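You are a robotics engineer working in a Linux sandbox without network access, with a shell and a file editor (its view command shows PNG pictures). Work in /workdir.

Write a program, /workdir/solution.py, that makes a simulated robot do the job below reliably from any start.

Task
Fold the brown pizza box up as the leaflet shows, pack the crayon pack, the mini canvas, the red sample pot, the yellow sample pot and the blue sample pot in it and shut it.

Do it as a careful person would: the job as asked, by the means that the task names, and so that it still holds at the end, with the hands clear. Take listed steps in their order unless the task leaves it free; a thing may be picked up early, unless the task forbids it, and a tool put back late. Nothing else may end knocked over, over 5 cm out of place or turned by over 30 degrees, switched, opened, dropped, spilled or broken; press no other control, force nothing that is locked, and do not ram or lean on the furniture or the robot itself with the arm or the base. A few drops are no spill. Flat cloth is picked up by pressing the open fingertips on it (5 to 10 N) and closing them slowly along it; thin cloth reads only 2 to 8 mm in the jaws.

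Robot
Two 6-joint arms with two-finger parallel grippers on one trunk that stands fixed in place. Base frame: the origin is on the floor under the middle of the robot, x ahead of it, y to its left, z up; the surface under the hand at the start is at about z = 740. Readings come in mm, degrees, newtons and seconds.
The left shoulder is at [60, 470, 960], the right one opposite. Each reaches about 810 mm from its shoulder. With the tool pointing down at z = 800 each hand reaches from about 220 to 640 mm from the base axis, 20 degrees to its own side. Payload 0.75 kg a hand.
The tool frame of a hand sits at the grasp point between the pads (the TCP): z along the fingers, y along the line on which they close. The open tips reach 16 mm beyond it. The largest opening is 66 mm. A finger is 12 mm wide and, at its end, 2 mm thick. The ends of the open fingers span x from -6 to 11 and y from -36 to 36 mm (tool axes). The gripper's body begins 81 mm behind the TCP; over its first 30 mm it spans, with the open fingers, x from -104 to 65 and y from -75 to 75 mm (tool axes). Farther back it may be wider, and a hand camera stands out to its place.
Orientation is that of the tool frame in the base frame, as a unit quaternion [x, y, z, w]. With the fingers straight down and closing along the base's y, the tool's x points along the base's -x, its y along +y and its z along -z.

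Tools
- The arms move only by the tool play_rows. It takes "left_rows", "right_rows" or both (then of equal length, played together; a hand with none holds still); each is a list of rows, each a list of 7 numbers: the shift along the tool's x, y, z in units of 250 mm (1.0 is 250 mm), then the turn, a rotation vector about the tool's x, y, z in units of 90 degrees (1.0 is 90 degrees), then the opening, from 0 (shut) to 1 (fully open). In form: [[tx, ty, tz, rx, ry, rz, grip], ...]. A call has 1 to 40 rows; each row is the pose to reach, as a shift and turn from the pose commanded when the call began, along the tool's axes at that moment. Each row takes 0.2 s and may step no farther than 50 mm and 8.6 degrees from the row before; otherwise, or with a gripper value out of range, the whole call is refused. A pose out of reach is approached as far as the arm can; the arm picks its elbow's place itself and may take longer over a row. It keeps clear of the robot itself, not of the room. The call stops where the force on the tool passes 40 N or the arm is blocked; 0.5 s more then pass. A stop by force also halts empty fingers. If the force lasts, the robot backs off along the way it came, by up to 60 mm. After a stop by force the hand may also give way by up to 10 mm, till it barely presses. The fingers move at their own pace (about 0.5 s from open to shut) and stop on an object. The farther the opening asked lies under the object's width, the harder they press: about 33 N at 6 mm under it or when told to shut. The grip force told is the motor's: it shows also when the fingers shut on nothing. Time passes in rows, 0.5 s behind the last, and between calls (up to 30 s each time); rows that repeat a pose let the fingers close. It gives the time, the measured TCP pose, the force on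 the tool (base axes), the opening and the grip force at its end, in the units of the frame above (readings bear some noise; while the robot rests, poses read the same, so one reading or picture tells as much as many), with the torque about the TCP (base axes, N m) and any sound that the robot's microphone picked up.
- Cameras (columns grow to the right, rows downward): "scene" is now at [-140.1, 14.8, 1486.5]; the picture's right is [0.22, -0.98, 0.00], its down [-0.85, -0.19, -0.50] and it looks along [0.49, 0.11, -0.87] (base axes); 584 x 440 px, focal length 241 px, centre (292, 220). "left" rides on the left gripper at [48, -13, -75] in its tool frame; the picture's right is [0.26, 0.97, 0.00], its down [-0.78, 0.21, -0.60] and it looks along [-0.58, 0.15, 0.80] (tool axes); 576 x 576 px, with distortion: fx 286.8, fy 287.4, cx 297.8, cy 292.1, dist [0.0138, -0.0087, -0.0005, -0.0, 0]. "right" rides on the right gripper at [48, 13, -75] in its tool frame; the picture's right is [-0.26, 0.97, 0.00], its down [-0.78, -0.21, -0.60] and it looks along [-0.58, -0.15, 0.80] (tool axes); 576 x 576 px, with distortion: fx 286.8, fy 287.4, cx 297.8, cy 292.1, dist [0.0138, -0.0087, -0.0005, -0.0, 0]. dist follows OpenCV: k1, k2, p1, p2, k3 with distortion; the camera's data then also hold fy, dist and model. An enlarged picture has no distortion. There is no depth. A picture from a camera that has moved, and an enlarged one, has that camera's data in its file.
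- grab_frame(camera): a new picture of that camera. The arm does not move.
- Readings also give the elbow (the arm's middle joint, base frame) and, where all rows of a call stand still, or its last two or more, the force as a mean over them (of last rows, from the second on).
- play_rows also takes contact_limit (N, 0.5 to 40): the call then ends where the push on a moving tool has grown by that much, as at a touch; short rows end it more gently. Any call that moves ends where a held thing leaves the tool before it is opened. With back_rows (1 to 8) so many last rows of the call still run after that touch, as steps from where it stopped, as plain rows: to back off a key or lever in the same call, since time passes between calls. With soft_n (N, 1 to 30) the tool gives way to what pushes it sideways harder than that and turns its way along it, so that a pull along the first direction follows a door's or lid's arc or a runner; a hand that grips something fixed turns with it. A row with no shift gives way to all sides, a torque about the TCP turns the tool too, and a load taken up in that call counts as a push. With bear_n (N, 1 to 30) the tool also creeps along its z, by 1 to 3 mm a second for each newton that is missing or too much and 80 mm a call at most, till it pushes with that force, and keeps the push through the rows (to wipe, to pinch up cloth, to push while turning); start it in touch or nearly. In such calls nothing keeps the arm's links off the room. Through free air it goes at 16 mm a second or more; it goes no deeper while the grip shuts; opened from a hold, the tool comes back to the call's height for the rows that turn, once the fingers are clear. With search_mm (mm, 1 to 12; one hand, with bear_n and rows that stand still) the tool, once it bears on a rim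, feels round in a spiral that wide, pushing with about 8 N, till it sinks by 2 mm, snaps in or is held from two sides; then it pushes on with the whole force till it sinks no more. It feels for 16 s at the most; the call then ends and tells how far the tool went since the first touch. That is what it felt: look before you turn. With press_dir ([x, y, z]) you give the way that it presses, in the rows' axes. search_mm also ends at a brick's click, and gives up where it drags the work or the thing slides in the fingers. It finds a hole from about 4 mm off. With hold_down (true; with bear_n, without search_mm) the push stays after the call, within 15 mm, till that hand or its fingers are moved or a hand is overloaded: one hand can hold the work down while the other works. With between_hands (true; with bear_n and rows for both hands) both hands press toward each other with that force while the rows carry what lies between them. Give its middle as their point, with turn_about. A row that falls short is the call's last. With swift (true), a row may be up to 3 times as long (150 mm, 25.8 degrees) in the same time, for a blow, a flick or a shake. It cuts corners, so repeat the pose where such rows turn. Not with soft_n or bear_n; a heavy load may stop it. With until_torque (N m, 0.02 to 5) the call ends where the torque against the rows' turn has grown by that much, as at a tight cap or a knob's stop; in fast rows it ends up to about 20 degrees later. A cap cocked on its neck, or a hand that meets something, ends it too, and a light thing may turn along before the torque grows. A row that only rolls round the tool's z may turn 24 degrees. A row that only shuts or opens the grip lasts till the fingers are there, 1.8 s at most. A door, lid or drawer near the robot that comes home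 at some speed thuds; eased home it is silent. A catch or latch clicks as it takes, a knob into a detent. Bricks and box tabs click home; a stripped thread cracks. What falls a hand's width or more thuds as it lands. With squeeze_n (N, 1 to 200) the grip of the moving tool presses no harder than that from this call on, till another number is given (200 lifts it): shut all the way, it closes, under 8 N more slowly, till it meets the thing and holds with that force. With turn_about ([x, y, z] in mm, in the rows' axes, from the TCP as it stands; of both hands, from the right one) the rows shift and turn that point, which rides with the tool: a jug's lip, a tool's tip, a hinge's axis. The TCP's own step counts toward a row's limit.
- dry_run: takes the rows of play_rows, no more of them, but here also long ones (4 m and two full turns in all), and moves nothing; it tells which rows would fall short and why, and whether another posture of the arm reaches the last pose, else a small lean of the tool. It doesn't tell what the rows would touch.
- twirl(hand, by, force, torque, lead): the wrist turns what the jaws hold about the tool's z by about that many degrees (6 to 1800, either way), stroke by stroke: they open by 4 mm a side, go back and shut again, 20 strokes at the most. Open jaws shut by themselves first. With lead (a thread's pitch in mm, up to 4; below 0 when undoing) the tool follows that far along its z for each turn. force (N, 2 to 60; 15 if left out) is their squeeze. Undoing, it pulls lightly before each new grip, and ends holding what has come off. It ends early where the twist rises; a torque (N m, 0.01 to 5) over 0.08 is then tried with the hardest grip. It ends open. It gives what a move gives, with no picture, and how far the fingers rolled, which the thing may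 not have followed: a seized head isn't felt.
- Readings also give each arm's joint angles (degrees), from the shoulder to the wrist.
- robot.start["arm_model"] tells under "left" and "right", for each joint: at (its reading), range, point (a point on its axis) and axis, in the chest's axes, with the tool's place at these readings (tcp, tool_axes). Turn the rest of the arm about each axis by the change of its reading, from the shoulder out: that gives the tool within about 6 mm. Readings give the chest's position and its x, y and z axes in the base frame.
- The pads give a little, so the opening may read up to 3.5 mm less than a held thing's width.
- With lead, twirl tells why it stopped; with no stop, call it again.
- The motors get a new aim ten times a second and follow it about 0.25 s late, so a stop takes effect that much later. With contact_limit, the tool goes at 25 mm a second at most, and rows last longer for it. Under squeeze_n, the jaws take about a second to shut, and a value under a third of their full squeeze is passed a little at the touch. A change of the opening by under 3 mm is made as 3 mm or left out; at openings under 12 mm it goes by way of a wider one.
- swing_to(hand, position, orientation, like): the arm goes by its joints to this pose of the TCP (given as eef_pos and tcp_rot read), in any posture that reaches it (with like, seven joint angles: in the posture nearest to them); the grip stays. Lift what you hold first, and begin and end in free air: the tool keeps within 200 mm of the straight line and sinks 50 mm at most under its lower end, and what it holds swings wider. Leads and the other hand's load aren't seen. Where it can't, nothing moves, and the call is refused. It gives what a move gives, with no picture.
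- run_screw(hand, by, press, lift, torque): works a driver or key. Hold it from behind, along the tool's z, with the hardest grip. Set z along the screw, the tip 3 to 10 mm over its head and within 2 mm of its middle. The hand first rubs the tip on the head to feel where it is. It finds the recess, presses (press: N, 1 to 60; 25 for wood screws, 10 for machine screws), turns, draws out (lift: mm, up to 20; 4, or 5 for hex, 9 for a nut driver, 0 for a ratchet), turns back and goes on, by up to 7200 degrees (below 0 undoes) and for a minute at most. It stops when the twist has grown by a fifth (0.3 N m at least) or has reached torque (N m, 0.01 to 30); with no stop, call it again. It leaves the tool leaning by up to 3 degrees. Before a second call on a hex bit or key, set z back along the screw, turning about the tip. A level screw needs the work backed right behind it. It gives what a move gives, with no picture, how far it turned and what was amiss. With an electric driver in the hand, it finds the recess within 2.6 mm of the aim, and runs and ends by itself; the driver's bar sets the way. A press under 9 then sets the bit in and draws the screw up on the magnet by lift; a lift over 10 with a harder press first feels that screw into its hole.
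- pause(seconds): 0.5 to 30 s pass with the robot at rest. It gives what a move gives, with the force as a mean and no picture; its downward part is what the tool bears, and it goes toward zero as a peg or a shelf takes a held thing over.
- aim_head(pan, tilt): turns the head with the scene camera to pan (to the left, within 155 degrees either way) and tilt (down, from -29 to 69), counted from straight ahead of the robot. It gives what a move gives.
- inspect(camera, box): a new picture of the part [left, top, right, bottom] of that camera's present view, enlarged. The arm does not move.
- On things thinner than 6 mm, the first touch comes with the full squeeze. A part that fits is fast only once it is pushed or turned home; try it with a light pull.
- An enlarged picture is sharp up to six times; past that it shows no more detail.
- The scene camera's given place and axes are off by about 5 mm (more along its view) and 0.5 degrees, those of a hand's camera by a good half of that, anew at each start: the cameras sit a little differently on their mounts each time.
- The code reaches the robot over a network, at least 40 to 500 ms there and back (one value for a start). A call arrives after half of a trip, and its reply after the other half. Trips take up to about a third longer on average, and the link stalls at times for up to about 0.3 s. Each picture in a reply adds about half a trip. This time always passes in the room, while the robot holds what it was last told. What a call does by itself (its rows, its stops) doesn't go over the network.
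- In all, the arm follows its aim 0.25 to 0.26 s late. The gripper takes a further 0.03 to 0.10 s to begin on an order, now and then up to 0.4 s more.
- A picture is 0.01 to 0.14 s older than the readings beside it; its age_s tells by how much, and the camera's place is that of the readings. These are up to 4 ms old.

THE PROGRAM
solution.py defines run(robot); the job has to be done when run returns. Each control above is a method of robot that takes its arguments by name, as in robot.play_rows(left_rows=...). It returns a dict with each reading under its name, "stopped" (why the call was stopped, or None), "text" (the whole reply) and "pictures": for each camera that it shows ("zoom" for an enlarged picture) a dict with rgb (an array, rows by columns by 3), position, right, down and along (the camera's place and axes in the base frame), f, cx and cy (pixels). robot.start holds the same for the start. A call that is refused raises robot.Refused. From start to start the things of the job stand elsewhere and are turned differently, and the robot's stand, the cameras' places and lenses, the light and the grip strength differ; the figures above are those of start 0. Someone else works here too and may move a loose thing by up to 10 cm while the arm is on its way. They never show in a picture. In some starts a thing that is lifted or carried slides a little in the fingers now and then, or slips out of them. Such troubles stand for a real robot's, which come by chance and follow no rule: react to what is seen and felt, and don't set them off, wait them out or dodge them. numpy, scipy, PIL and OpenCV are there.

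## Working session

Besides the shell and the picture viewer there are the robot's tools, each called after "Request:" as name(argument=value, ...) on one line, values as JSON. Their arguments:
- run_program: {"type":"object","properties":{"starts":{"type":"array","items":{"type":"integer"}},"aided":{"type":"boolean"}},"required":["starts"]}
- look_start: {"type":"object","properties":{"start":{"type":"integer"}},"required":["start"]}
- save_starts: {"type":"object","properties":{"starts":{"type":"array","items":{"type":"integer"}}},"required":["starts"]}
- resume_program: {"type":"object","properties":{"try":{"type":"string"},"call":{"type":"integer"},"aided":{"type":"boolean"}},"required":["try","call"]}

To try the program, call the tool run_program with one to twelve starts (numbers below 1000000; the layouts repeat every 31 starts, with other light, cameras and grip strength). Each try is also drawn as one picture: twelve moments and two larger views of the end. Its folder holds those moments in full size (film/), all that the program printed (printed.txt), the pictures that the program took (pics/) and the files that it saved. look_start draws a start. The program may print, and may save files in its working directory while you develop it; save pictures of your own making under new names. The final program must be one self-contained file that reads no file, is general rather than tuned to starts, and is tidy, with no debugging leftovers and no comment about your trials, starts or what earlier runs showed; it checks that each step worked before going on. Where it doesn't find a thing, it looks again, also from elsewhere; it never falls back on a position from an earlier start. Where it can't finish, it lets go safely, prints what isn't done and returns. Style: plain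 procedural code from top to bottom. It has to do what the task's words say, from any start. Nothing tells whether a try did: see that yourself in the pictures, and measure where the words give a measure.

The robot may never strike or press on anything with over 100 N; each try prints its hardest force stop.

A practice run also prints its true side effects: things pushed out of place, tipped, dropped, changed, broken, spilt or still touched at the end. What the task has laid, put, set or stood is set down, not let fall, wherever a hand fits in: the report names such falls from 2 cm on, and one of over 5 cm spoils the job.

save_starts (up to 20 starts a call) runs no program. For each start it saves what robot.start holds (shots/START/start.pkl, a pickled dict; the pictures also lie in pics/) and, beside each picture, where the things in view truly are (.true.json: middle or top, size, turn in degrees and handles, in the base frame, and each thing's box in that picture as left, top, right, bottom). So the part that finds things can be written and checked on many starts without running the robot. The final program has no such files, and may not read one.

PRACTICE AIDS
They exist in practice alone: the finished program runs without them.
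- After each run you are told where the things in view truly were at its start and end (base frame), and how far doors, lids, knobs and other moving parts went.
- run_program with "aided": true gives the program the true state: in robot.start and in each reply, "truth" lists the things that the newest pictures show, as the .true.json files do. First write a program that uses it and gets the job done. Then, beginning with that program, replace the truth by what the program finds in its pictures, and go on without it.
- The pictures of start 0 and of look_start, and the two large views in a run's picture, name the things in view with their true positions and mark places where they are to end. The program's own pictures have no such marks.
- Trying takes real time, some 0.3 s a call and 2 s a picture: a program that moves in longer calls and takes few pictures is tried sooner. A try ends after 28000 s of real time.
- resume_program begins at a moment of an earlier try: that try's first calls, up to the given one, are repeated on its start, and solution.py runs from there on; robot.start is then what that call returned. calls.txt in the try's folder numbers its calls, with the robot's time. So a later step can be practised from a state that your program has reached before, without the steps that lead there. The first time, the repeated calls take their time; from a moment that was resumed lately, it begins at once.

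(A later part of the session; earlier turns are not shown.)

```bash
cd /workdir; cat src/d_things.py src/e_clear.py src/f_look.py
```

```text
# ---------------------------------------------------------------- the things, the leaflet and the table

GREY, GREEN, TEAL, CARDBOARD = (0, 0), (-0.35, -0.1), (-0.9, 0.05), (0.25, -0.35)
RED, ORANGE, YELLOW, BLUE, VIOLET = (0.7, 0.05), (0.45, -0.4), (0.15, -0.7), (-0.25, 0.6), (0.15, 0.55)
STRIPES = [(x - 3.2, x + 3.2, -39, 17, hue) for x, hue in
           zip(np.linspace(-17, 17, 6), (RED, ORANGE, YELLOW, (-0.5, -0.3), BLUE, VIOLET))]
THINGS = {
    'crayon pack': dict(size=(50, 92, 17), look=(50, 92, GREEN, STRIPES)),
    'mini canvas': dict(size=(51, 76, 16), look=(57, 82, GREY, [
        (-25.5, 25.5, -38, 38, (0.55, -0.35)), (-25.5, 25.5, -18, -2, (-0.55, 0)), (-25.5, 25.5, -2, 24, (0.2, -0.55))])),
    'red sample pot': dict(size=(34, 34, 19), look=(30, 30, GREY, [(10.7, RED)])),
    'yellow sample pot': dict(size=(34, 34, 19), look=(30, 30, GREY, [(10.7, YELLOW)])),
    'blue sample pot': dict(size=(34, 34, 19), look=(30, 30, GREY, [(10.7, BLUE)]))}
LEAFLET = dict(size=(180, 420, 265), lean=0.53, drawn_at=45.,
               look=(110, 400, GREY, [(-40, 40, -137, -69, CARDBOARD), (-30, 30, 62, 144, CARDBOARD)]))


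def is_round(name):
    return 'pot' in name


def print_of(look, cell):
    """Hues (log red over green, log blue over green) of a print: a ground with discs and rectangles on it."""
    width, length, ground, patches = look
    x, y = [(np.arange(4 * round(size / cell)) - 2 * round(size / cell) + 0.5) * cell / 4 for size in (width, length)]
    x, y = np.meshgrid(x, y, indexing='ij')
    hues = np.tile(np.float32(ground), x.shape + (1,))
    for *shape, hue in patches:
        hues[np.hypot(x, y) < shape[0] if len(shape) == 1 else (x > shape[0]) & (x < shape[1]) & (y > shape[2]) & (y < shape[3])] = hue
    return cv2.GaussianBlur(cv2.resize(hues, None, fx=0.25, fy=0.25, interpolation=cv2.INTER_AREA), (0, 0), 0.7)


def find_print(view, look, z, middle, within, turns, cell, allowed=None):
    """Where on a level plane the picture is most like a print. Gives the likeness, the place and the turn."""
    if 'hues' not in view:
        logs = np.log(view['rgb'] + 12)
        view['hues'] = np.dstack([logs[..., 0] - logs[..., 1], logs[..., 2] - logs[..., 1]])
    wanted = print_of(look, cell)
    count = int(within / cell)
    xs, ys = [(np.arange(size + 2 * count) - count - (size - 1) / 2) * cell for size in wanted.shape[:2]]
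    grid = np.stack(np.meshgrid(xs, ys, [0.], indexing='ij'), -1)[:, :, 0]
    shifts = np.stack(np.meshgrid(*[np.arange(-count, count + 1) * cell] * 2, [0.], indexing='ij'), -1)[:, :, 0]
    origin, best = vec(middle[0], middle[1], z), (0., vec(*middle[:2]), 0.)
    for yaw in turns:
        pixels = project(view, grid @ rz(yaw).T + origin)
        hues = sample(view['hues'], pixels, 0) if cell > 2.5 else sample(view['hues'], pixels)
        hues[sample(view['hidden'], pixels, 1) > 0] = 0
        score = cv2.matchTemplate(hues, wanted, cv2.TM_CCOEFF_NORMED)
        score *= np.clip(cv2.matchTemplate(hues, wanted, cv2.TM_CCOEFF) / wanted.var((0, 1)).sum() / wanted[..., 0].size / 0.12, 0, 1)
        places = shifts @ rz(yaw).T + origin
        if allowed:
            score *= allowed(places)
        i, j = np.unravel_index(score.argmax(), score.shape)
        if score[i, j] > best[0]:
            best = float(score[i, j]), places[i, j, :2], float(yaw)
    return best


def distance_to(name, place, points):
    """How far level points lie outside a thing that stands at this place."""
    local = (points[..., :2] - place[:2]) @ rz(place[2])[:2, :2]
    half = vec(*THINGS[name]['size'][:2]) / 2
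    if is_round(name):
        return norm(local, axis=-1) - half[0]
    beyond = abs(local) - half
    return norm(np.maximum(beyond, 0), axis=-1) + np.minimum(beyond.max(-1), 0)


def spot(view, name, middle, within, lift=0., others=()):
    """A thing's x, y and turn, or None if it is not seen within that distance of the middle."""
    look, z = THINGS[name]['look'], TABLE + THINGS[name]['size'][2] + lift

    def allowed(places):
        return np.all([distance_to(other, place, places) > 8 for other, place in others], axis=0)
    turns = [0.] if is_round(name) else np.arange(0, 360, 10.)
    score, at, yaw = find_print(view, look, z, middle, within, turns, 2 if is_round(name) else 3, allowed if others else None)
    for step, cell in ((2.5, 1.5), (0.7, 0.6)):
        score, at, yaw = find_print(view, look, z, at, 3 * cell, [0.] if is_round(name) else yaw + step * np.arange(-3, 4), cell)
    log('spot', view['camera'], name, score, at, yaw)
    return vec(*at, yaw) if score > (0.8 if is_round(name) and within > 20 else 0.7) else None


def find_leaflet(view):
    """The middle of the leaflet's foot and its turn, from the two drawings in its bottom row."""
    z = TABLE + LEAFLET['drawn_at']
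    score, at, yaw = find_print(view, LEAFLET['look'], z, (650, 200), 330, np.arange(-16, 17, 2.), 4)
    score, at, yaw = find_print(view, LEAFLET['look'], z, at, 8, yaw + np.arange(-2, 2.1, 0.5), 2)
    log('leaflet', score)
    return vec(*(at - rz(yaw)[:2, 0] * LEAFLET['drawn_at'] * LEAFLET['lean']), yaw + 1.5) if score > 0.6 else None


def find_table(view):
    """The table's near edge (x) and its right and left edges (y), or the limits of what is known of it."""
    def edge(light, seen, positions, default):
        step = np.where(seen[4:] & seen[:-4], np.log((light[4:] + 5) / (light[:-4] + 5)), np.nan)
        step = vec(*[np.nanpercentile(row, 65) if np.isfinite(row).sum() > 20 else 0 for row in step])
        return positions[2:-2][step.argmax()] if step.max() > 0.3 else default
    card, xs, ends = np.concatenate(card_shapes(S['box'])), np.arange(250, 520, 2.), []
    for way, default in ((-1, card[:, 1].min() - 150), (1, card[:, 1].max())):
        ys = S['box']['y'] + way * np.arange(650, 100, -2.)
        light, seen = from_above(view, view['light'], xs, ys)
        ends.append(edge(light.T, seen.T, ys, default))
    xs, ys = np.arange(150, S['box']['x'], 2.), np.arange(ends[0] + 10, ends[1] - 10, 4.)
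    light, seen = from_above(view, view['light'], xs, ys)
    near = max(edge(light, seen, xs, 0.), xs[(seen.mean(1) > 0.4).argmax()] - 8)
    return (min(near, card[:, 0].min()), *ends)


# ---------------------------------------------------------------- keeping clear

PARK = {'left': (vec(290, 560, 990), DOWN), 'right': (vec(290, -450, 990), DOWN)}


def skin(piece, step):
    """Points all over the surface of a convex piece."""
    points = []
    for a, b, c in piece[ConvexHull(piece, qhull_options='QJ').simplices]:
        n = int(2 * max(norm(b - a), norm(c - a), norm(c - b)) / step) + 1
        points += [a + (b - a) * i / n + (c - a) * j / n for i in range(n + 1) for j in range(n + 1 - i)]
    points = np.array(points)
    return np.r_[piece, points[np.unique(np.round(points / step), axis=0, return_index=True)[1]]]


def solid_of(name):
    width, length, height = THINGS[name]['size']
    if is_round(name):
        return np.array([rz(a) @ vec(width / 2, 0, z) for a in range(0, 360, 20) for z in (0, height)])
    return block((-width / 2, width / 2), (-length / 2, length / 2), (0, height))


BODY_SKIN = np.concatenate([skin(piece, 20) for piece in BODY])
FINGER_SKIN = skin(FINGER, 7)
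THING_SKIN = {name: skin(solid_of(name), 5) for name in THINGS}
PANEL_SKIN = {name: np.r_[RIMS[name][0], skin(np.c_[panel[3], np.zeros(len(panel[3]))], 12)] for name, panel in PANELS.items()}


def hand_points(p, R, width):
    finger = FINGER_SKIN + [0, width / 2, 0]
    return np.r_[finger, finger * [1, -1, 1], BODY_SKIN] @ R.T + p


def arm_points(hand, q, width):
    points, axes, p, R = chain(hand, q)
    forearm = np.linspace(points[2], points[3], 9)[:, None] + 42 * np.r_[np.eye(3), -np.eye(3)]
    return np.r_[hand_points(p, R, width), forearm.reshape(-1, 3)]


def thing_points(name, place):
    return THING_SKIN[name] @ rz(place[2]).T + [place[0], place[1], TABLE]


def off_arm(points, links):
    """How far points lie outside an arm's forearm and gripper body."""
    (_, _, elbow, wrist, *_), _, p, R = links
    along, local = unit(wrist - elbow), (points - p) @ R
    gaps = [norm(points - elbow - np.clip((points - elbow) @ along, 0, FOREARM)[:, None] * along, axis=1) - 42]
    for piece in BODY:
        beyond = np.maximum(piece.min(0) - local, local - piece.max(0))
        gaps.append(norm(np.maximum(beyond, 0), axis=1) + np.minimum(beyond.max(1), 0))
    return np.min(gaps, 0)


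def off_leaflet(points):
    if S['leaflet'] is None:
        return np.full(len(points), 99.)
    depth, width, height = LEAFLET['size']
    x, y, z = ((points - [*S['leaflet'][:2], TABLE]) @ rz(S['leaflet'][2])).T
    return np.max([(LEAFLET['lean'] * z - x) / np.hypot(1, LEAFLET['lean']), abs(y) - width / 2, z - height, x - depth], 0)


def off_deck(points):
    """How far points lie from the robot's deck, which is given a wider berth each time that an arm has balked at it."""
    return np.maximum(points[:, 0] - DECK[0], points[:, 2] - DECK[1]) - S['shy']


def off_fixtures(points, enough=40.):
    return min(off_leaflet(points).min(), off_deck(points).min(), enough)


def clearance_for(hand, but=None):
    """A function that gives the least distance from some points to all that stands up from the table: card, things,
    leaflet, deck and the other arm, which parks while a thing is handled."""
    other = HANDS[hand == 'left']
    q = inverse(other, *PARK[other]) if but else S['aim'][other]
    links, loose = chain(other, q), [arm_points(other, q, S['grip'][other])]
    loose += [thing_points(name, place) for name, place in S['things'].items() if name != but]
    if 'box' in S:
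        loose += [PANEL_SKIN[name] @ R.T + t for name, (R, t) in placements(S['box']).items()]
    loose = np.concatenate(loose)
    tree = cKDTree(loose[loose[:, 2] > TABLE + 5])

    def clearance(points, enough=40.):
        gaps = tree.query(points, distance_upper_bound=enough + 20)[0]
        near = points[np.isfinite(gaps)]
        return min(gaps.min(), off_arm(near, links).min(initial=99) - 7, off_fixtures(points, enough))
    return clearance


def leg(hand, q0, q1):
    """Joint angles, a row apart, that take the TCP along a straight line if they can."""
    p0, p1 = forward(hand, q0)[0], forward(hand, q1)[0]
    count = 4
    while True:
        shares = np.arange(count + 1)[:, None] / count
        track = list(q0 + shares * (q1 - q0))
        straight = [inverse(hand, p0 + t * (p1 - p0), forward(hand, q)[1]) for t, q in zip(shares, track)]
        if all(joint_room(q) > 0 and abs(q - plain).max() < 30 for q, plain in zip(straight, track)):
            track = straight
        poses = [forward(hand, q) for q in track]
        stride = max(max(norm(b[0] - a[0]) / 40, norm(turn_of(a[1].T @ b[1])) / 7) for a, b in zip(poses, poses[1:]))
        if stride <= 1:
            return [0.7 * track[0] + 0.3 * track[1]] + track[1:]
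        count = int(count * stride) + 1


def travel(hand, p, R, grip=None, *_):
    """Go to a pose in free air by the lowest way that keeps clear of everything."""
    if hand in S['pinned']:
        lift_off(hand)
    grip = S['grip'][hand] if grip is None else grip
    clearance, start, goal = clearance_for(hand), S['aim'][hand], inverse(hand, p, R)
    if joint_room(goal) < 0:
        raise Hitch('a place is out of the %s arm\'s reach' % hand)

    def room(q):
        at, axes = forward(hand, q)
        points = arm_points(hand, q, grip if norm(at - aim(hand)[0]) > 120 else max(grip, S['grip'][hand]))
        if S['load'] is not None:
            points = np.r_[points, S['load'] @ axes.T + at]
        return min(clearance(points), points[:, 2].min() - TABLE)
    need, ends, best = min(25, room(start), room(goal)) - 3, (forward(hand, start), (p, R)), (-np.inf, None)
    for rise, back in [(None, 0)] + [(rise, back) for rise in (0, 40, 90, 150, 220) for back in (0, 80)]:
        stations = [start, goal]
        if rise is not None:
            level = max(at[2] for at, _ in ends) + rise
            stations[1:1] = [inverse(hand, vec(*at[:2], level) - back * unit((at - shoulder(hand)) * [1, 1, 0]), axes) for at, axes in ends]
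        if any(joint_room(q) < 2 or reach_left(hand, *forward(hand, q)) < -2 for q in stations[1:-1]):
            continue
        track = [q for a, b in zip(stations, stations[1:]) if abs(a - b).max() > 0.01 or rise is None for q in leg(hand, a, b)]
        least = min(room(q) for a, b in zip([start] + track, track) for q in (b, (a + b) / 2)) if track else -np.inf
        if least > best[0]:
            best = least, track
        if least >= need:
            break
    log('  travel', hand, rise, back, len(best[1]), 'need', need, 'got', best[0]) if best[0] < max(need, 8) or (rise or 0) > 40 else None
    if best[0] < min(need - 1, 5):
        raise Hitch('there is no clear way for the %s hand' % hand)
    play({hand: [(q, grip, np.zeros(3)) for q in best[1]]})
    if norm(pose(hand)[0] - p) > 9:
        log('  astray', hand, pose(hand)[0] - p)
        settle(hand)
        if norm(pose(hand)[0] - p) > 18:
            raise Hitch('the %s hand does not get to its place' % hand)


def lift_off(hand):
    """Take the push off, loosen the fingers and rise clear."""
    S['pinned'].pop(hand, None)
    p, R = pose(hand)
    rise = min(80, TABLE + 150 - p[2])
    if rise > 0:
        grip = max(S['grip'][hand], opening(hand) + 12 * (opening(hand) > 1.5))
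        back = np.clip(5 - reach_left(hand, p + rise * UP, R), 0, 30) * unit((shoulder(hand) - p) * [1, 1, 0])
        move(hand, (p + UP, R), (p + 3 * UP, R, grip), (p + 3 * UP, R), (p + rise * UP + back, R), step=16, squeeze_n=200)


def park(hand):
    if norm(aim(hand)[0] - PARK[hand][0]) > 30:
        lift_off(hand)
        travel(hand, *PARK[hand], 66)


# ---------------------------------------------------------------- finding the blank, calibration

def find_blank():
    """Find the flat blank with the scene camera. Gives an enlarged view of it."""
    for attempt in range(3):
        S['whole'] = grab('scene')
        S['box'] = search_card(S['whole'], dict(x=400., y=100., yaw=0.), range(-180, 180, 4))
        view = enlarge(np.concatenate(card_shapes(S['box'])))
        S['box'] = search_card(view, S['box'], range(-4, 5), 25, 0.8)
        view['match'] = match_freely(view, S['box'], (10, 6, 3, 3))
        if view['match']:
            return view
        call('aim_head', pan=30 * attempt - 15, tilt=52)
    raise GiveUp('the flat box is not to be seen')


def find_room():
    """Find the leaflet and the table's edges."""
    for attempt in range(3):
        view = enlarge(block((230, 760), (-400, 800), (TABLE,)), 20 * attempt)
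        S['table'], S['leaflet'] = find_table(view), find_leaflet(view)
        log('room', S['table'], S['leaflet'])
        if S['leaflet'] is not None:
            return
    raise GiveUp('the leaflet is not to be seen')


def viewpoints(hand):
    """Poses, as unlike each other as may be, from which the hand's camera sees much of the blank."""
    random, clearance, found = np.random.default_rng(0), clearance_for(hand), []
    for _ in range(3000):
        p = vec(random.uniform(280, 480), S['box']['y'] + random.uniform(-350, 300), TABLE + random.uniform(130, 260))
        target = at_box((random.uniform(-60, 60), random.uniform(-80, 200), 0))
        R = frame(target - p, rz(random.uniform(0, 360)) @ U) @ ry(15)
        q = inverse(hand, p, R)
        if joint_room(q) > 10 and reach_left(hand, p, R) > 0 and q[4] > 15 and abs(q[3]) < 60 and abs(q[5]) < 125 and R[2, 2] < -0.6:
            points = arm_points(hand, q, 66)
            if points[:, 2].min() > TABLE + 95 and clearance(points, 50) == 50:
                found.append(q)
        if len(found) == 80:
            break
    chosen = found[:1]
    while len(chosen) < min(12, len(found)):
        chosen.append(max(found, key=lambda q: min(norm((q - c) * [2, 2, 2, 1, 1, 0.6]) for c in chosen)))
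    return sorted(chosen[:8], key=lambda q: q[5]) + chosen[8:]


def match_from_hand(view):
    """Match the blank in a picture from a hand whose pose may be far off."""
    box = S['box']
    seen = search_card(view, box, range(-10, 11, 2), 70, 2.5)
    swing = rz(box['yaw'] - seen['yaw'])
    view['R'], view['t'] = swing @ view['R'], swing @ (view['t'] - [seen['x'], seen['y'], 0]) + [box['x'], box['y'], 0]
    view['match'] = match_freely(view, box, (20, 14, 9, 6, 3, 3))
    return view['match']


def adjust(views):
    """Fit the blank's place, the cameras' mounts and the joints' offsets to all views at once."""
    cameras = ('scene',) + HANDS

    def unpack(x):
        return dict(zip(POSE, x)), dict(zip(HANDS, x[3:15].reshape(2, 6))), dict(zip(cameras, x[15:].reshape(3, 6)))

    def residuals(x):
        box, offset, mount = unpack(x)
        points = rim_in_place(box)[0]
        for view in views:
            locate(view, offset, mount)
        return np.concatenate([misfit(view, points, view['match']) * (3 if view['camera'] == 'scene' else 1) for view in views])
    x = np.concatenate([[S['box'][k] for k in POSE]] + [S['offset'][h] for h in HANDS] + [S['mount'][c] for c in cameras])
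    prior = np.r_[x[:3], np.zeros(30)]
    spread = np.r_[50, 50, 10, [2.] * 12, [0.4] * 3, [5.] * 3, ([0.25] * 3 + [3.] * 3) * 2]
    for scale in (30, 5, 2, 1.5):
        x, _, r = solve(residuals, x, prior, spread, scale, 2)
    before = S['offset']
    S['box'], S['offset'], S['mount'] = unpack(x)
    for h in HANDS:
        S['aim'][h] = S['aim'][h] + S['offset'][h] - before[h]
    return np.median(abs(r))


def calibrate():
    """Learn where the hands and cameras truly are from pictures of the flat blank."""
    views = [find_blank()]
    find_room()
    for hand in HANDS:
        good = 0
        for q in viewpoints(hand):
            travel(hand, *forward(hand, q))
            view = grab(hand)
            if match_from_hand(view):
                views.append(view)
                good += 1
                if good in (1, 3):
                    adjust(views)
            log('view', hand, view['expected'], view['match'] and len(view['match'][0]))
            if good == 8:
                break
        park(hand)
        if good < 4:
            raise Hitch('the %s camera does not show the flat box where it was' % hand)
    error = adjust(views)
    last = enlarge(np.concatenate(card_shapes(S['box'])))
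    still = (abs(misfit(last, rim_in_place(S['box'])[0], match_edges(last, S['box'], 4))) < 1).sum() / max(1, last['expected'])
    log('calibrated', error, still, S['box'], S['offset'], S['mount'])
    if error > 1.2 or still < 0.7:
        raise Hitch('the cameras do not agree on where the box lies')
    find_room()


# ---------------------------------------------------------------- looking at the work

def observe(*loose, hand=None):
    """Measure the box's place and the angles of the loose creases anew. Gives how far the box has moved."""
    before = S['box']
    for attempt in range(3):
        views = [enlarge(np.concatenate(card_shapes(before)), 25 + 60 * attempt)] + ([grab(hand)] if hand else [])
        for stray in (0, 30, 140):
            box, share, _ = measure_box(views, before, loose, stray)
            note(before, box, loose, share, stray)
            if share > 0.55:
                S['box'] = box
                return max(np.hypot(box['x'] - before['x'], box['y'] - before['y']), 3 * abs(box['yaw'] - before['yaw']))
        if attempt:
            for h in HANDS:
                park(h)
            hand = None
    raise GiveUp('the box is not to be made out')


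def lookouts():
    """Poses from which the hands' cameras look over the table, part by part."""
    for hand, ys in (('right', (-220, -20)), ('left', (180, 400))):
        for y in ys:
            for x in (330, 450):
                ahead = unit((vec(x, y, 0) - shoulder(hand)) * [1, 1, 0])
                yield hand, vec(x, y, TABLE + 210) - S['random'].uniform(60, 130) * ahead, frame(-UP, np.cross(UP, ahead))


def seek(names):
    """Find things with the scene camera, and what it does not show with the hands' cameras."""
    def look_in(view, middle, within):
        for name in names:
            if name not in S['things']:
                place = spot(view, name, middle, within, 0, list(S['things'].items()))
                if place is not None:
                    S['things'][name] = place
        return all(name in S['things'] for name in names)
    if not names:
        return
    for name in names:
        S['things'].pop(name, None)
    for y in S['table'][1] + vec(230, 650):
        if look_in(enlarge([vec(470, y, TABLE)], 250), (470, y), 270):
            return
    for hand, p, R in lookouts():
        park(HANDS[hand == 'left'])
        lift_off(hand)
        travel(hand, p, R, 66)
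        if look_in(grab(hand), p - 90 * R[:, 0], 230):
            return
```

```bash
cd /workdir; cat src/g_fold.py
```

```text
# ---------------------------------------------------------------- fingertips on the card

PINS = {  # hand, place on the card, heading and angle of the fingers' lean, force
    'near half of the base': ('right', (-45, -25), 70, 30, 26),
    'far half of the base': ('right', (38, -25), 80, 32, 26),
    'base from the front': ('right', (0, -75), 64, 30, 26),
    'base from the back': ('left', (0, 52), -90, 25, 19),
    'front of the base': ('left', (35, -57), -82, 30, 22),
    'near half of the lid': ('right', (-10, 165), 70, 30, 24),
    'far half of the lid': ('right', (20, 165), 64, 36, 24)}


def tip(point, R, side=0, gap=0., push=(0, 0, 0)):
    """The way point that puts a fingertip (side -1 or 1; 0 for midway) at a point, all given in the box's frame."""
    Q = rz(S['box']['yaw'])
    return at_box(point) - Q @ R @ vec(3, side * gap / 2, 16), Q @ R, gap, Q @ vec(*push)


def tip_now(hand, side):
    p, R = pose(hand)
    return in_box(p + R @ vec(3, side * opening(hand) / 2, 16))


def leaning(toward, angle):
    """The turn that makes upright fingers point that much toward a level direction."""
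    return turn(np.cross(UP, toward) * -angle)


def raised(point, height):
    return (point[0] + height * UP,) + tuple(point[1:3])


def angle_of(name):
    return S['box'].get(name, 0.)


def check_unmoved():
    if observe() > 12:
        raise Hitch('the box has been moved')


def pin_way(name):
    """The way down to a pin, with the lean turned aside where the wrist would otherwise come straight."""
    hand, at, toward, tilt, force = PINS[name]
    for aside in (0, 14, 28, 42):
        way = rz(toward + aside * SIDE[hand]) @ U
        R = leaning(way, tilt) @ frame(-UP, way * SIDE[hand])
        points = [tip((*at, z), R, push=-f * UP) for z, f in ((70, 0), (12, 0), (-1, 0), (-1, force))]
        if all(q is None or q[4] > 10 for q in (inverse(hand, *point[:2]) for point in points)):
            break
    return points


def pin(name):
    """Hold the card down on the table with one hand's shut fingers."""
    hand = PINS[name][0]
    if S['pinned'].get(hand) != name:
        park(HANDS[hand == 'left'])
        lift_off(hand)
        travel(hand, *pin_way(name)[0])
        check_unmoved()
        move(hand, *pin_way(name)[1:], step=8, squeeze_n=200)
        S['pinned'][hand] = name
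        st(hand, 'pin')
    check_unmoved()


def steer(hand, point, most=10.):
    """Go to a point against a load, learning the push that it takes."""
    p, R, gap, push = point
    for _ in range(3):
        move(hand, (p, R, gap, push), step=6)
        at, axes = pose(hand)
        miss = p + 16 * R[:, 2] - at - 16 * axes[:, 2]
        if norm(miss) < 2:
            return
        push = push + 0.6 * miss
        push *= min(1, most / norm(push))


def lead_along(hand, way):
    """Aim where the hand is, with the joints' friction taken up for a motion this way."""
    S['aim'][hand] = joints(hand)
    p, R = aim(hand)
    ahead = inverse(hand, p + way, R)
    if ahead is not None:
        S['lean'][hand] = np.clip((ahead - S['aim'][hand]) / 0.02, -1, 1)


# ---------------------------------------------------------------- sides, wings and flap

# A flat panel is first lifted by a point of its edge that is in line with the pin, so that the card does not twist
# away. The finger presses into the edge with one corner, the one that lies lowest as the hand leans along the edge.
# The panel is then bent over at a point of its crease where the hands are clear of each other.
Fold = collections.namedtuple('Fold', 'hand pin edge into inner_finger corner skew firm crease inward length overbend least')
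FOLDS = {
    'far side': Fold('left', 'near half of the base', (142.3, 10), -U, 1, V, 24, 12, (91, 65), -U, 51.3, 156, 82),
    'near side': Fold('left', 'far half of the base', (-142.3, 10), U, -1, V, 14, 12.5, (-91, 70), U, 51.3, 156, 82),
    'front': Fold('right', 'front of the base', (-90.5, -135), U, -1, -V, 9, 11, (0, -94.6), V, 52, None, 35),
    'far wing': Fold('left', 'near half of the lid', (131.5, 210), -U, 1, V, 22, 11.5, (87.5, 275), -U, 44, 162, 86),
    'near wing': Fold('left', 'far half of the lid', (-131.5, 215), U, -1, V, 9, 11.5, (-87.5, 280), U, 44, 162, 86),
    'flap': Fold('left', 'far half of the lid', (20, 373), -V, -1, -U, 5, 11.5, (0, 328.8), -V, 44.2, 105, 45)}


def fold_axes(f, lean):
    return leaning(f.into, lean) @ leaning(-f.corner, f.skew) @ frame(-UP, f.inner_finger * f.into)


def edge_way(f):
    """Down to the table just outside a panel's edge."""
    R = turn(np.cross(f.corner, f.into) * 10) @ fold_axes(f, 8)
    return [tip(vec(*f.edge, z) - 4.5 * f.into, R, -f.inner_finger, 66, -down * UP) for z, down in ((70, 0), (12, 0), (4, 0), (-1, 4))]


def lift_by_edge(name):
    """Feel along the table for a flat panel's edge, press on that and swing it up, so that it stays ajar.
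    A next try will press less firmly if the box has given way, more firmly if it has not, and bear differently on the table."""
    f, Q = FOLDS[name], rz(S['box']['yaw'])
    (firm, down), outer, edge = S['firm'].get(name, (f.firm, 9)), -f.inner_finger, vec(*f.edge, 0)
    travel(f.hand, *edge_way(f)[0])
    move(f.hand, *edge_way(f)[1:], step=10)
    felt, force = [tip_now(f.hand, outer)], firm
    while len(felt) < 6 and (felt[-1] - edge) @ f.into < 5:
        lead_along(f.hand, Q @ f.into)
        move(f.hand, raised(pose(f.hand), min(0, felt[0][2] - felt[-1][2])) + (66, Q @ (force * f.into - down * UP)), step=3)
        felt.append(tip_now(f.hand, outer))
        if (felt[-1] - felt[-2]) @ f.into < 0.6:
            if (edge - felt[-1]) @ f.into < 3:
                break
            force += 2
    log('feel', firm, down, *[vec((p - edge) @ f.into, p[2]).round(1) for p in felt])
    lead_along(f.hand, Q @ f.into)
    R, arm = Q.T @ pose(f.hand)[1], f.inward * ((edge + 6 * f.corner - vec(*f.crease, 0)) @ f.inward)
    way = [tip(felt[-1], R, outer, 66, firm * f.into - push * UP) for push in np.linspace(down + 1, 2, 9)]
    for angle in (5, 14, 25, 37, 49, 60)[:6 if f.overbend else 5]:
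        swing = turn(np.cross(UP, f.inward) * angle)
        way.append(tip(felt[-1] - arm + swing @ arm, R, outer, 66, swing @ (firm * f.into + 1.5 * UP)))
    move(f.hand, *way, step=12)
    p, R = pose(f.hand)
    move(f.hand, (p + Q @ (8 * UP - 12 * f.into), R), (p + Q @ (40 * UP - 25 * f.into), R))
    if name == 'front':
        park(f.hand)
    gave_way = observe(name, hand=f.hand) > 6
    S['firm'][name] = max(8, firm - 2.5) if gave_way else firm + 2 if firm < 16 else 10, S['random'].uniform(7, 13)


def bend_way(f, start):
    """From outside a panel that stands ajar by this angle, in under its edge and over with it."""
    def at(x, z, lean=0, push=(0, 0)):
        return tip(vec(*f.crease, z) + x * f.inward, fold_axes(f, lean), -f.inner_finger, 66, push[0] * f.inward + push[1] * UP)
    start, r = min(start, 50), f.length - (14 if f.overbend < 160 else 10)
    under = min(f.length * sin(start) + 1, 14)
    marks = [(-f.length - 6, 70, 6), (-f.length - 6, 14, 6), (-f.length - 6, f.length * sin(start) - under, 6, (0, -3 * (under < 14)))]
    for a in (start, start, *np.arange(start + 8, 51, 8)):
        push = 5 * cos(a), -5 * sin(a) - 2 * (a == start and under < 14)
        marks.append((-f.length * cos(a), f.length * sin(a) - under, 6, push))
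    marks += [(-r * cos(a), r * sin(a) + 1, 0, (0, -3 * (a > 120))) for a in (70, 90, *np.linspace(min(115, f.overbend), f.overbend, 3))]
    marks += [(min(0.6, -cos(f.overbend)) * r, 0.85 * r), (-25, r + 2), (-30, 110)]
    return [at(*mark) for mark in marks]


def fold(name):
    """Raise a panel and bend it over so far that it springs back to where it should stand."""
    f = FOLDS[name]
    pin(f.pin)
    if angle_of(name) < 8:
        lift_by_edge(name)
        if angle_of(name) < 4:
            return False
    if angle_of(name) > 0.7 * f.least:
        f = f._replace(overbend=min(f.overbend + 6, 166))
    way = bend_way(f, angle_of(name))
    travel(f.hand, *way[0])
    move(f.hand, way[1])
    move(f.hand, *way[2:-3], step=7)
    steer(f.hand, way[-4])
    call('pause', seconds=2)
    move(f.hand, *way[-3:], step=10)
    observe(name, hand=f.hand)
    return angle_of(name) >= f.least


# ---------------------------------------------------------------- ears

EARS = {'%s %s ear' % (END[end], wall): (end, side) for wall, side in (('back', 1), ('front', -1)) for end in (FAR, NEAR)}
EAR_PIN = {1: 'base from the front', -1: 'base from the back'}


def ear_way(name, start=-27, depth=22):
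    """One fingertip sweeps the ear round till it stands across the box; the other then bends it on into the box."""
    end, wall = EARS[name]
    side = -end * wall
    R = leaning(-wall * V, 22) @ frame(-UP, wall * U)
    marks = [(-1, start, -45, 66, 75), (-1, start, -45, 66, 13), (-1, 0, -47, 66, 13), (-1, 18, -43, 60, 13), (-1, 32, -29, 50, 13),
             (-1, 36, -10, 40, 13), (-1, 27, 3, 40, 13), (-1, 27, 3, 14, 13), (1, 39, -10, 14, 13), (1, 39, -10, 56, 13),
             (1, 40, 12, 47, 13), (1, 32, 30, 36, 13),
             (1, depth, 40, depth + 1.5, 13), (1, 32, 30, 40, 13), (1, 42, 12, 50, 13), (1, 42, -12, 55, 13), (1, 42, -12, 55, 105)]
    return [tip((end * (91 - x), wall * (92.2 - y), z), R, finger * side, gap) for finger, x, y, gap, z in marks]


def fold_ear(name):
    hand = 'left' if EARS[name][1] == 1 else 'right'
    pin(EAR_PIN[EARS[name][1]])
    way = ear_way(name, -27 if angle_of(name) < 15 else -14, 22 if angle_of(name) < 50 else 17)
    travel(hand, *way[0])
    for point, step in zip(way[1:13], (12, 8, 8, 8, 8, 6, 4, 6, 3, 6, 6, 6)):
        move(hand, point, step=step)
    call('pause', seconds=3)
    move(hand, *way[13:], step=12)
    observe(name, PANELS[name][0], hand=hand)
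    if angle_of(name) < 75:
        park(hand)
        observe(name)
    return angle_of(name) >= 75


# ---------------------------------------------------------------- the front wall

def front_tip(finger, x, z, gap, tilt, push=(0, 0)):
    """The inner (1) or outer (-1) fingertip x inward of the front wall's crease."""
    return tip((0, x - 94.6, z), leaning(V, tilt) @ frame(-UP, V), finger, gap, (0, *push))


def wall_way():
    marks = ((-116, 90, 40), (-114, 6, 40), (-97, 14, 40), (-85, 38, 40), (-62, 55, 40), (-35, 52, 30), (-2, 40, 15), (-40, 45, 15), (-70, 120, 15))
    return [front_tip(-1, x, z, 66, tilt) for x, z, tilt in marks]


def roll_way(begun=False):
    """The outer finger backs the front wall while the inner one draws the tongue over and down inside it. A straight
    tongue is pressed close to the wall on its way, so that it is the wall's top that folds first."""
    if begun:
        marks = [(-30, 135, 66, 40), (-30, 79, 66, 40), (10, 77, 66, 40), (48, 76, 66, 40, (2, -2)), (32, 52, 36, 25, (2, -2)),
                 (26, 40, 27, 0, (2, -2)), (26, 24, 27, 0, (2, -2)), (24, 7, 26, 0, (1, -3))]
    else:
        marks = [(-95, 125, 40, 40), (-90, 60, 40, 40), (-60, 78, 40, 40), (-30, 94, 40, 40), (-5, 99, 40, 40), (10, 96, 40, 40, (2, -1)),
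                 (18, 88, 40, 40, (2, -3)), (21, 77, 40, 40, (1, -3)), (21, 66, 38, 40, (0, -5)), (20, 57, 34, 40, (0, -5)),
                 (16, 53, 28, 40, (0, -7)), (12, 53, 22, 40, (0, -10)), (14, 54, 24, 40, (0, -4)), (21, 53, 33, 40, (0, -4)),
                 (36, 54, 50, 35, (0, -3)), (44, 40, 54, 25, (0, -3)), (40, 25, 47, 15, (0, -3)), (32, 14, 37, 6, (0, -3)), (25, 7, 29, 0, (0, -3))]
    marks += [(16, 7, 18, 0, (0, -1)), (9, 8, 10, 0), (5.5, 8, 3, 0), (5.5, 7, 6, 0, (0, -15)), (15, 14, 25, 0), (15, 100, 25, 0)]
    return [front_tip(1, *mark) for mark in marks]


def ridge_tip(x, z, tilt=0, inward=0, down=0):
    """The shut fingers' ends, lying across the top of the front wall."""
    return tip((0, x - 94.6, z), leaning(V, tilt) @ frame(-UP, -U), push=(0, inward, -down))


def ridge_way():
    return [ridge_tip(3, z, down=force) for z, force in ((100, 0), (57, 0), (53.5, 5), (53.5, 18), (58, 0), (120, 0))]


def crease_way():
    """Push a wall up whose roll has sprung open, and press its top flat."""
    return [ridge_tip(*mark) for mark in ((-60, 110, 35), (-52, 34, 35), (-8, 42, 35), (-7, 55, 35), (-2, 54, 35, 0, 2), (4, 54, 35, 1, 4),
                                          (2, 53, 20, 2, 15), (2, 53, 0, 1, 23), (1.5, 53, -10, 0, 25), (-10, 62), (-40, 110))]


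def raise_front():
    """Lift the front wall ajar by its edge, get a finger under its tongue and stand it up."""
    if angle_of('front') < 7:
        pin(FOLDS['front'].pin)
        lift_by_edge('front')
        if angle_of('front') < 6:
            return False
    pin('base from the back')
    way = wall_way()
    travel('right', *way[0])
    for point in way[1:7]:
        move('right', point, step=10)
    call('pause', seconds=2)
    move('right', *way[7:])
    observe('front', hand='right')
    return angle_of('front') > FOLDS['front'].least


def roll_front():
    """Roll the tongue over the front ears and press its tabs home."""
    pin('base from the back')
    S['heard'] = ''
    for way in (crease_way(), roll_way(True)) if angle_of('top') + angle_of('inner') > 60 else (roll_way(),):
        travel('right', *way[0])
        for point in way[1:]:
            move('right', point, step=6 if point is not way[-1] else 15, squeeze_n=200)
    S['box'].update(front=90., top=88., inner=92.)
    observe('front', hand='right')
    if angle_of('front') < 80:
        S['box'].update(top=55., inner=40.)
        observe('front', 'inner', 'top', hand='right')
        return False
    S['box'].update({name: 90. for name in ('front', 'top', 'inner', 'near side', 'far side', 'near front ear', 'far front ear')})
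    for _ in range(2):
        way = ridge_way()
        travel('right', *way[0])
        move('right', *way[1:4], step=8)
        move('right', *way[4:])
        if 'click' in S['heard']:
            return True
    return False


# ---------------------------------------------------------------- back wall and lid

BACK_CREASE = vec(0, 94.6, 0)


def front_grip_way():
    R = frame(-UP, V)
    return [tip((0, -92.2, z), R, 0, gap, -force * UP) for z, gap, force in ((90, 30, 0), (30, 30, 0), (30, 0, 0), (30, 0, 10))]


def wing_grip(angle, gap, back=0.):
    """The fingers about the near wing, with the back wall and the lid swung up by an angle."""
    swing, R = turn(U * angle), leaning(-V, 28) @ frame(-UP, -U)
    return tip(BACK_CREASE + swing @ (vec(-87.5, 170, 15) - back * R[:, 2]), swing @ R, 0, gap)


def behind(x, z):
    """The left hand's shut fingers, coming from behind the box, x ahead of the back wall's crease."""
    return tip(BACK_CREASE + vec(0, -x, z), leaning(-V, 48) @ frame(-UP, -U))


def under_lid(angle):
    return behind(-205 * cos(angle) - 5 * sin(angle), 205 * sin(angle) - 5 * cos(angle))


def on_lid(angle, along):
    return behind(along * sin(angle) - 3 * cos(angle), 53 + along * cos(angle) + 3 * sin(angle))


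def backstop_way():
    return [tip((0, v, z), leaning(V, 45) @ frame(-UP, U), 0, 66) for v, z in ((-140, 90), (-115, 35), (-100, 35))]


def cage(slope, along, under, forward_push=0., down=0.):
    """One fingertip lies on the lid, which is open by the slope; the other is along it and under it, at the flap."""
    ahead, below = vec(0, -cos(slope), sin(slope)), vec(0, -sin(slope), -cos(slope))
    upper, lower = 147 * ahead - below, along * ahead + under * below
    R = frame(np.cross(upper - lower, U), upper - lower)
    return tip(BACK_CREASE + 53 * UP + lower, R, -1, min(66, norm(upper - lower)), (0, forward_push, -down))


def tuck_way():
    return [cage(*mark) for mark in ((22, 192, 27), (21, 177, 28, 2), (16, 177, 28, 2), (12, 178, 27, 2, 1), (8, 179, 20, 1, 2),
                                     (7, 200, 15, 0, 2), (3, 208, 2, 0, 2), (-1.5, 210, -6, 0, 4))]


def grip_front():
    park('left')
    lift_off('right')
    travel('right', *front_grip_way()[0])
    check_unmoved()
    for point in front_grip_way()[1:]:
        move('right', point, squeeze_n=200)
    observe()


def raise_back():
    """Stand the back wall up with the lid on it; it then sinks back halfway."""
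    grip_front()
    if angle_of('back') < 15:
        travel('left', *wing_grip(0, 50, 80))
        move('left', wing_grip(0, 50))
        move('left', wing_grip(0, 0), squeeze_n=200)
        move('left', *[wing_grip(a, 0) for a in range(10, 71, 10)])
        call('pause', seconds=1)
        move('left', *[wing_grip(a, 0) for a in (60, 50, 40, 30, 24)])
        move('left', wing_grip(24, 50))
        move('left', wing_grip(24, 50, 70))
        observe('back')
    if angle_of('back') > 9:
        travel('left', *behind(-300, 170))
        move('left', behind(-300, 20), behind(-205, 20), *[under_lid(a) for a in (20, 30, 50, 70, 86, 94)])
        call('pause', seconds=1)
        move('left', *[under_lid(a) for a in (70, 55, 38, 24)], behind(-300, 60), behind(-310, 170), step=12)
    park('right')
    observe('back', 'lid')
    return angle_of('back') > 17


def shut_lid():
    """The left hand brings the lid down against the right; the right takes it over and tucks the flap in."""
    park('left')
    lift_off('right')
    observe('back', 'lid')
    travel('right', *backstop_way()[0])
    move('right', *backstop_way()[1:])
    travel('left', *behind(-300, 170))
    move('left', behind(-300, 50), under_lid(18), *[under_lid(a) for a in (30, 45, 55, 70, 86)], on_lid(15, 150))
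    for angle, along in ((30, 140), (40, 125), (50, 110), (60, 95), (67, 85)):
        move('left', on_lid(angle, along), step=8)
    S['box'].update(back=90., lid=65.)
    move('right', *backstop_way()[1::-1], raised(backstop_way()[0], 60))
    observe('lid', 'flap')
    travel('right', *raised(cage(23, 214, 27), 60))
    move('right', raised(cage(23, 214, 27), 30), cage(23, 208, 27), step=8)
    move('left', behind(40, 110), behind(-20, 80), behind(-15, 38), behind(-2, 38), step=10)
    observe('lid')
    for point in tuck_way():
        move('right', point, step=5)
        st('right', 'tuck')
    move('right', raised(pose('right'), 15), step=5)
    move('right', raised(pose('right'), 80))
    move('left', behind(-30, 38), behind(-50, 120))
    S['box'].update(back=90., lid=90., flap=88.)
    observe('lid', hand='right')
    return angle_of('lid') > 86
```

```bash
cd /workdir; cat src/h_carry.py
```

```text
# ---------------------------------------------------------------- handling the things

SPOTS = {'crayon pack': (-27, -36), 'mini canvas': (-34, 38),
         'red sample pot': (52, -42), 'yellow sample pot': (54, 8), 'blue sample pot': (30, 50)}
TILTS = (0, 12, 24, 34, 42, 48)
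ALL_ROUND = np.arange(0, 360, 15)


def hold_of(yaw, tilt, along=0., roll=0.):
    """A way to hold a thing: the tool's axes and, as a fourth column, the TCP's place from the middle of the thing's foot."""
    R = ry(roll) @ frame(-UP, U) @ ry(-tilt)
    return rz(yaw) @ np.c_[R, vec(0, along, 10 + abs(roll) / 4) - R @ vec(3, 0, 11)]


def grasp_pose(place, hold, height=0., gap=None):
    """The pose whose pads are about a thing at this place, or so much higher."""
    return vec(place[0], place[1], TABLE + height) + hold[:, 3], hold[:, :3], gap


def headroom(place):
    """How far above a place the hand comes and goes."""
    return 65 if abs(in_box(vec(*place[:2], TABLE))).max() < 91 else 42


def room_at(hand, place, hold, height, gap, clearance):
    """How clear the hand is there and above it; below zero where it cannot go."""
    least = 15.
    for rise in (0, 22, headroom(place)):
        p, R, _ = grasp_pose(place, hold, height + rise)
        q = inverse(hand, p, R)
        if reach_left(hand, p, R) < 0 or joint_room(q) < 4 or q[4] < 8:
            return -1.
        points = arm_points(hand, q, gap)
        least = min(least, clearance(points, 15), points[2 * len(FINGER_SKIN):, 2].min() - TABLE)
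    return least


def best_hold(hand, place, holds, height, gap, clearance, least=5.):
    """The hold that has the most room at a place, or None."""
    best = -np.inf, None
    for hold in holds:
        room = room_at(hand, place, hold, height, gap, clearance)
        if room >= least:
            merit = room - 0.03 * abs(inverse(hand, *grasp_pose(place, hold, height)[:2])[5])
            best = max(best, (merit, hold), key=lambda pair: pair[0])
    return best[1]


def styles_of(name):
    """The hand's tilts, its shifts along a thing and its rolls, the plainest first."""
    end = THINGS[name]['size'][1] / 2 - 16
    rolls, alongs = ((0,), (0,)) if is_round(name) else ((0, -10, 10), (0, -end, end))
    return [(tilt, along, roll) for roll in rolls for along in alongs for tilt in TILTS if not roll or tilt < 20]


def hold_on(hand, name, place, style, play_room, clearance, least=4.):
    holds = [hold_of(yaw, *style) for yaw in (ALL_ROUND if is_round(name) else (place[2], place[2] + 180))]
    return best_hold(hand, place, holds, 0, THINGS[name]['size'][0] + play_room, clearance, least)


def can_grip(name, place, plainly=False):
    clearances = {hand: clearance_for(hand, name) for hand in HANDS[::-1]}
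    styles = styles_of(name)[:4 if plainly else None]
    return any(hold_on(hand, name, place, style, 13, clearances[hand]) is not None for hand in clearances for style in styles)


def plan_carry(name, start, places):
    """The hand, its holds for taking and for setting down, and the first of the places that it can serve."""
    for styles in (styles_of(name)[:len(TILTS)], styles_of(name)[len(TILTS):]):
        for hand in HANDS[::-1] if styles else ():
            clearance = clearance_for(hand, name)
            takes = [(style, hold_on(hand, name, start, style, 13, clearance)) for style in styles]
            takes = [(style, take) for style, take in takes if take is not None]
            for place in itertools.islice(places(hand), 40) if takes else ():
                for style, take in takes:
                    put = hold_on(hand, name, place, style, 8, clearance, 3)
                    if put is not None:
                        return hand, take, put, place


def outline_of(name, place):
    points = thing_points(name, place)
    return points[points[:, 2] < TABLE + 1]


def fingers_at(name, place):
    """The room that the fingers take beside a thing, up to the height of the box's walls."""
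    width = 10 if is_round(name) else THINGS[name]['size'][0] / 2
    return block((-width - 24, width + 24), (-22, 0, 22), (0,)) @ rz(place[2]).T + [place[0], place[1], TABLE]


def gap_to_others(name, place):
    points = outline_of(name, place)
    return min([distance_to(other, at, points).min() for other, at in S['things'].items() if other != name] + [99.])


def is_packed(name):
    return name in S['things'] and 'inner' in S['box'] and abs(in_box(outline_of(name, S['things'][name]))[:, :2]).max() < 82


def loose_things():
    return [name for name in THINGS if name in S['things'] and not is_packed(name)]


def refresh_things():
    """Bring the places of the things on the table up to date, as far as the scene camera shows them."""
    seek([name for name in THINGS if name not in S['things']])
    names = loose_things()
    if names:
        view = enlarge([vec(*S['things'][name][:2], TABLE) for name in names], 130)
        for name in names:
            others = [pair for pair in S['things'].items() if pair[0] != name]
            for within in (20, 130):
                place = spot(view, name, S['things'][name], within, 0, others)
                if place is not None:
                    S['things'][name] = place
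                    break


def look_again(hand, name):
    """Look at a thing from the hand over it. Gives how far it is from where it was thought to be."""
    before = S['things'][name]
    view, others = grab(hand), [pair for pair in S['things'].items() if pair[0] != name]
    for within in (20, 130):
        place = spot(view, name, before, within, CARD * is_packed(name), others)
        if place is not None:
            S['things'][name] = place
            break
    else:
        seek([name])
        return 99.
    turned = 0 if is_round(name) else wrap(2 * (place[2] - before[2])) / 2
    S['things'][name][2] = before[2] + turned
    return max(norm(place[:2] - before[:2]), abs(turned))


def lower(hand, place, hold, floor, over):
    travel(hand, *grasp_pose(place, hold, over))
    move(hand, grasp_pose(place, hold, floor + 15), step=12)
    move(hand, grasp_pose(place, hold, floor - 0.5) + (-UP,), step=5)
    st(hand, 'put')


def release(hand, name, place, hold):
    S['load'], S['things'][name] = None, vec(*place)
    move(hand, aim(hand) + (THINGS[name]['size'][0] + 8,))
    move(hand, grasp_pose(place, hold, 25), step=10, rest=False)
    move(hand, grasp_pose(place, hold, headroom(place)))


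def carry(name, places, floor=0., over=25.):
    """Take a thing and set it down at the first of the places that can be served. Gives False if none can."""
    width = THINGS[name]['size'][0]
    for hand in HANDS:
        lift_off(hand)
    for _ in range(4):
        plan = plan_carry(name, S['things'][name], places)
        if plan is None:
            return False
        hand, take, put, place = plan
        before = S['things'][name]
        park(HANDS[hand == 'left'])
        travel(hand, *grasp_pose(before, take, headroom(before), 66))
        if look_again(hand, name) < 8:
            break
        if name not in S['things']:
            return True
    else:
        raise Hitch('the %s is not where it is looked for' % name)
    here = S['things'][name]
    take = rz(here[2] - before[2]) @ take
    move(hand, grasp_pose(here, take, 25, width + 13))
    steer(hand, grasp_pose(here, take, 0, width + 13) + (np.zeros(3),), 4)
    height = pose(hand)[0][2] - grasp_pose(here, take)[0][2]
    if height < 5:
        move(hand, grasp_pose(here, take, 0, 0), squeeze_n=12)
    log('take', name, hand, 'height', height, 'width', opening(hand), 'tilt', np.degrees(np.arccos(-take[2, 2])), 'off', norm((take[:, 3] + take[:, :3] @ vec(3, 0, 11))[:2]), 'to', place)
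    if abs(opening(hand) - width) > 5:
        del S['things'][name]
        raise Hitch('the %s is not in the fingers' % name)
    S['stowed'].discard(name)
    p, R = pose(hand)
    rise = 65 if is_packed(name) else 25
    S['load'] = (thing_points(name, S['things'].pop(name)) - p) @ R
    try:
        move(hand, grasp_pose(here, take, rise), step=10)
        lower(hand, place, put, floor + height, over)
    except Hitch:
        if abs(opening(hand) - width) < 5:
            lower(hand, here, take, height, rise)
            release(hand, name, here, take)
        raise
    if abs(opening(hand) - width) > 5:
        raise Hitch('the %s has slipped from the fingers' % name)
    release(hand, name, place, put)
    S['stowed'].add(name)
    look_again(hand, name)
    return True


def on_table(points, margin):
    near, right, left = S['table']
    low, high = points.min(0) - margin, points.max(0) + margin
    return (near < low[0] and high[0] < S['leaflet'][0] + LEAFLET['size'][0] and right < low[1] and high[1] < left
            and off_leaflet(points).min() > margin)


def table_grid():
    return block(np.arange(250, 700, 12), np.arange(S['table'][1] + 26, S['table'][2] - 25, 12), (TABLE,))


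def free_places(name, hand, room):
    """Places on the table within a hand's reach that the box leaves free, the handiest first."""
    grid, half = table_grid(), THINGS[name]['size'][0] / 2
    far, moved = norm((grid - shoulder(hand))[:, :2], axis=1), norm(grid[:, :2] - S['things'][name][:2], axis=1)
    cost = 0.5 * moved + 3 * np.maximum(far - 540, 0) + 2 * np.maximum(280 - grid[:, 0], 0) + 2 * np.clip(half + 50 - room(grid), 0, 50)
    cost[(far < 250) | (far > 665) | (moved < 25) | (room(grid) < half + 12)] = np.inf
    for i in np.argsort(cost)[:np.isfinite(cost).sum()]:
        radial = heading(grid[i] - shoulder(hand)) - 90
        for yaw in (0,) if is_round(name) else (radial, radial - 35, radial + 35, 90):
            place = vec(*grid[i, :2], yaw)
            points = outline_of(name, place)
            if on_table(points, 12) and gap_to_others(name, place) > 22 and room(points, fingers_at(name, place)).min() > 12:
                yield place


def midway_places(name, hand, onward):
    """Places on the table or on flat card from which the other hand can take a thing on to the onward places."""
    grid, clearance = table_grid()[::3], clearance_for(hand, name)
    far = np.max([norm((grid - shoulder(h))[:, :2], axis=1) for h in HANDS], 0)
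    places = [vec(*grid[i, :2], yaw) for i in np.argsort(far) if far[i] < 640 for yaw in ((0,) if is_round(name) else (0, 90))]
    places = (place for place in places if abs(in_box(outline_of(name, place))[:, :2]).max(1).min() > 100
              and on_table(outline_of(name, place), 12) and clearance(thing_points(name, place)) > 22)
    return (place for place in itertools.islice(places, 12) if plan_carry(name, place, lambda h: onward(h) if h != hand else ()))


def bring(name, places, floor=0., over=25.):
    """Carry a thing to one of the places, by way of the other hand if need be."""
    return (carry(name, places, floor, over)
            or carry(name, lambda hand: midway_places(name, hand, places)) and carry(name, places, floor, over))


def poking_hold(way, yaw, tilt, roll):
    """A hold for the shut fingers that brings their foremost low point, along a way, to a place."""
    hold = hold_of(yaw, tilt, 0, roll)
    points = hand_points(hold[:, 3], hold[:, :3], 0)
    sink = points[:, 2].min() - 5
    hold[:, 3] -= sink * UP + (points[points[:, 2] < sink + 16] @ way).max() * way
    return hold


def push_path(hand, start, end, top, clearance, least):
    """Places, holds and heights that take the shut fingers from one place to another, on a top or else just over the table."""
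    places, way = np.linspace(start, end, 6), unit(end - start) * (not top)
    height = top - 7 if top else 0
    leans = [(tilt, last, 0) for tilt in TILTS for last in ((tilt,) if top else (tilt, tilt / 2))] + [(0, 0, -22), (0, 0, 22)]
    for tilt, last, roll in leans:
        for yaw in sorted(ALL_ROUND, key=lambda yaw: abs(wrap(yaw - heading(start - shoulder(hand)) - 90))):
            path = ((at, poking_hold(way, yaw, angle, roll), height) for at, angle in zip(places, np.linspace(tilt, last, 6)))
            path = list(itertools.takewhile(lambda point: room_at(hand, *point, 0, clearance) > least, path))
            if len(path) == 6:
                return path


def push_plans(name):
    """Ways to slide a thing to where it can be gripped, by its top or, every other time, rather by its side: the hand,
    its path, its push and where the thing will then be."""
    here, size = S['things'][name], THINGS[name]['size']
    manners = np.roll([(0, 6), (7, 4), (3, 1)], -(S['pushes'][name] % 2), 0)
    angles = range(0, 360, 45 if is_round(name) else 90)
    for plainly, (gap, least), length, angle in itertools.product((True, False), manners, (25, 45, 70, 100, 130), angles):
        way = rz(here[2] + angle) @ U
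        goal, start = here + length * way, here - (size[angle % 180 > 0] / 2 + gap) * way * bool(gap)
        for hand in HANDS[::-1] if on_table(outline_of(name, goal), -8) and can_grip(name, goal - 8 * way, plainly) else ():
            clearance = clearance_for(hand, name)
            if all(clearance(thing_points(name, at)) > 4 for at in np.linspace(here, goal + 5 * way, 6)[1:]):
                path = push_path(hand, start, start + (gap + length) * way, 0 if gap else size[2], clearance, least)
                if path:
                    yield hand, path, 2 * way - 6 * UP * (not gap), goal


def push_out(name):
    """Slide a thing that cannot be gripped where it is to where it can. Gives False if there is no way."""
    for hand, path, push, goal in push_plans(name):
        log('push', name, hand, S['things'][name], goal, push, path[0][0], path[0][1][:, 2], path[-1][1][:, 2])
        (start, first, height), (end, last, _) = path[0], path[-1]
        park(HANDS[hand == 'left'])
        travel(hand, *grasp_pose(start, first, height + headroom(start), 0))
        move(hand, grasp_pose(start, first, 22), step=8, squeeze_n=200)
        move(hand, grasp_pose(*path[0]) + (push * UP,), step=5)
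        move(hand, *[grasp_pose(*point) + (push,) for point in path[1:]], step=5)
        S['things'][name] = goal
        S['pushes'][name] += 1
        move(hand, grasp_pose(end - 2 * push * [1, 1, 0], last, height + 8), grasp_pose(end, last, height + headroom(end)), step=10)
        park(hand)
        refresh_things()
        return True
    return False


def move_aside(name, *rooms):
    """Take a thing to a place that is free by the first of the rooms that has one."""
    if not can_grip(name, S['things'][name]):
        return push_out(name)
    return any(bring(name, lambda hand: free_places(name, hand, room)) for room in rooms)


def places_in_box(name):
    """Free places on the box's floor, the thing's own spot first."""
    spots = block(np.arange(-60, 61, 6), np.arange(-60, 61, 6), (0,))
    spots = [vec(*SPOTS[name], 0)] + sorted(spots, key=lambda at: norm(at[:2] - SPOTS[name]))[:25 if not is_round(name) else None]
    places = [vec(*at_box(at)[:2], S['box']['yaw'] + 90) for at in spots]
    return [place for place in places if abs(in_box(outline_of(name, place))[:, :2]).max() < 75 and gap_to_others(name, place) > 5]
```

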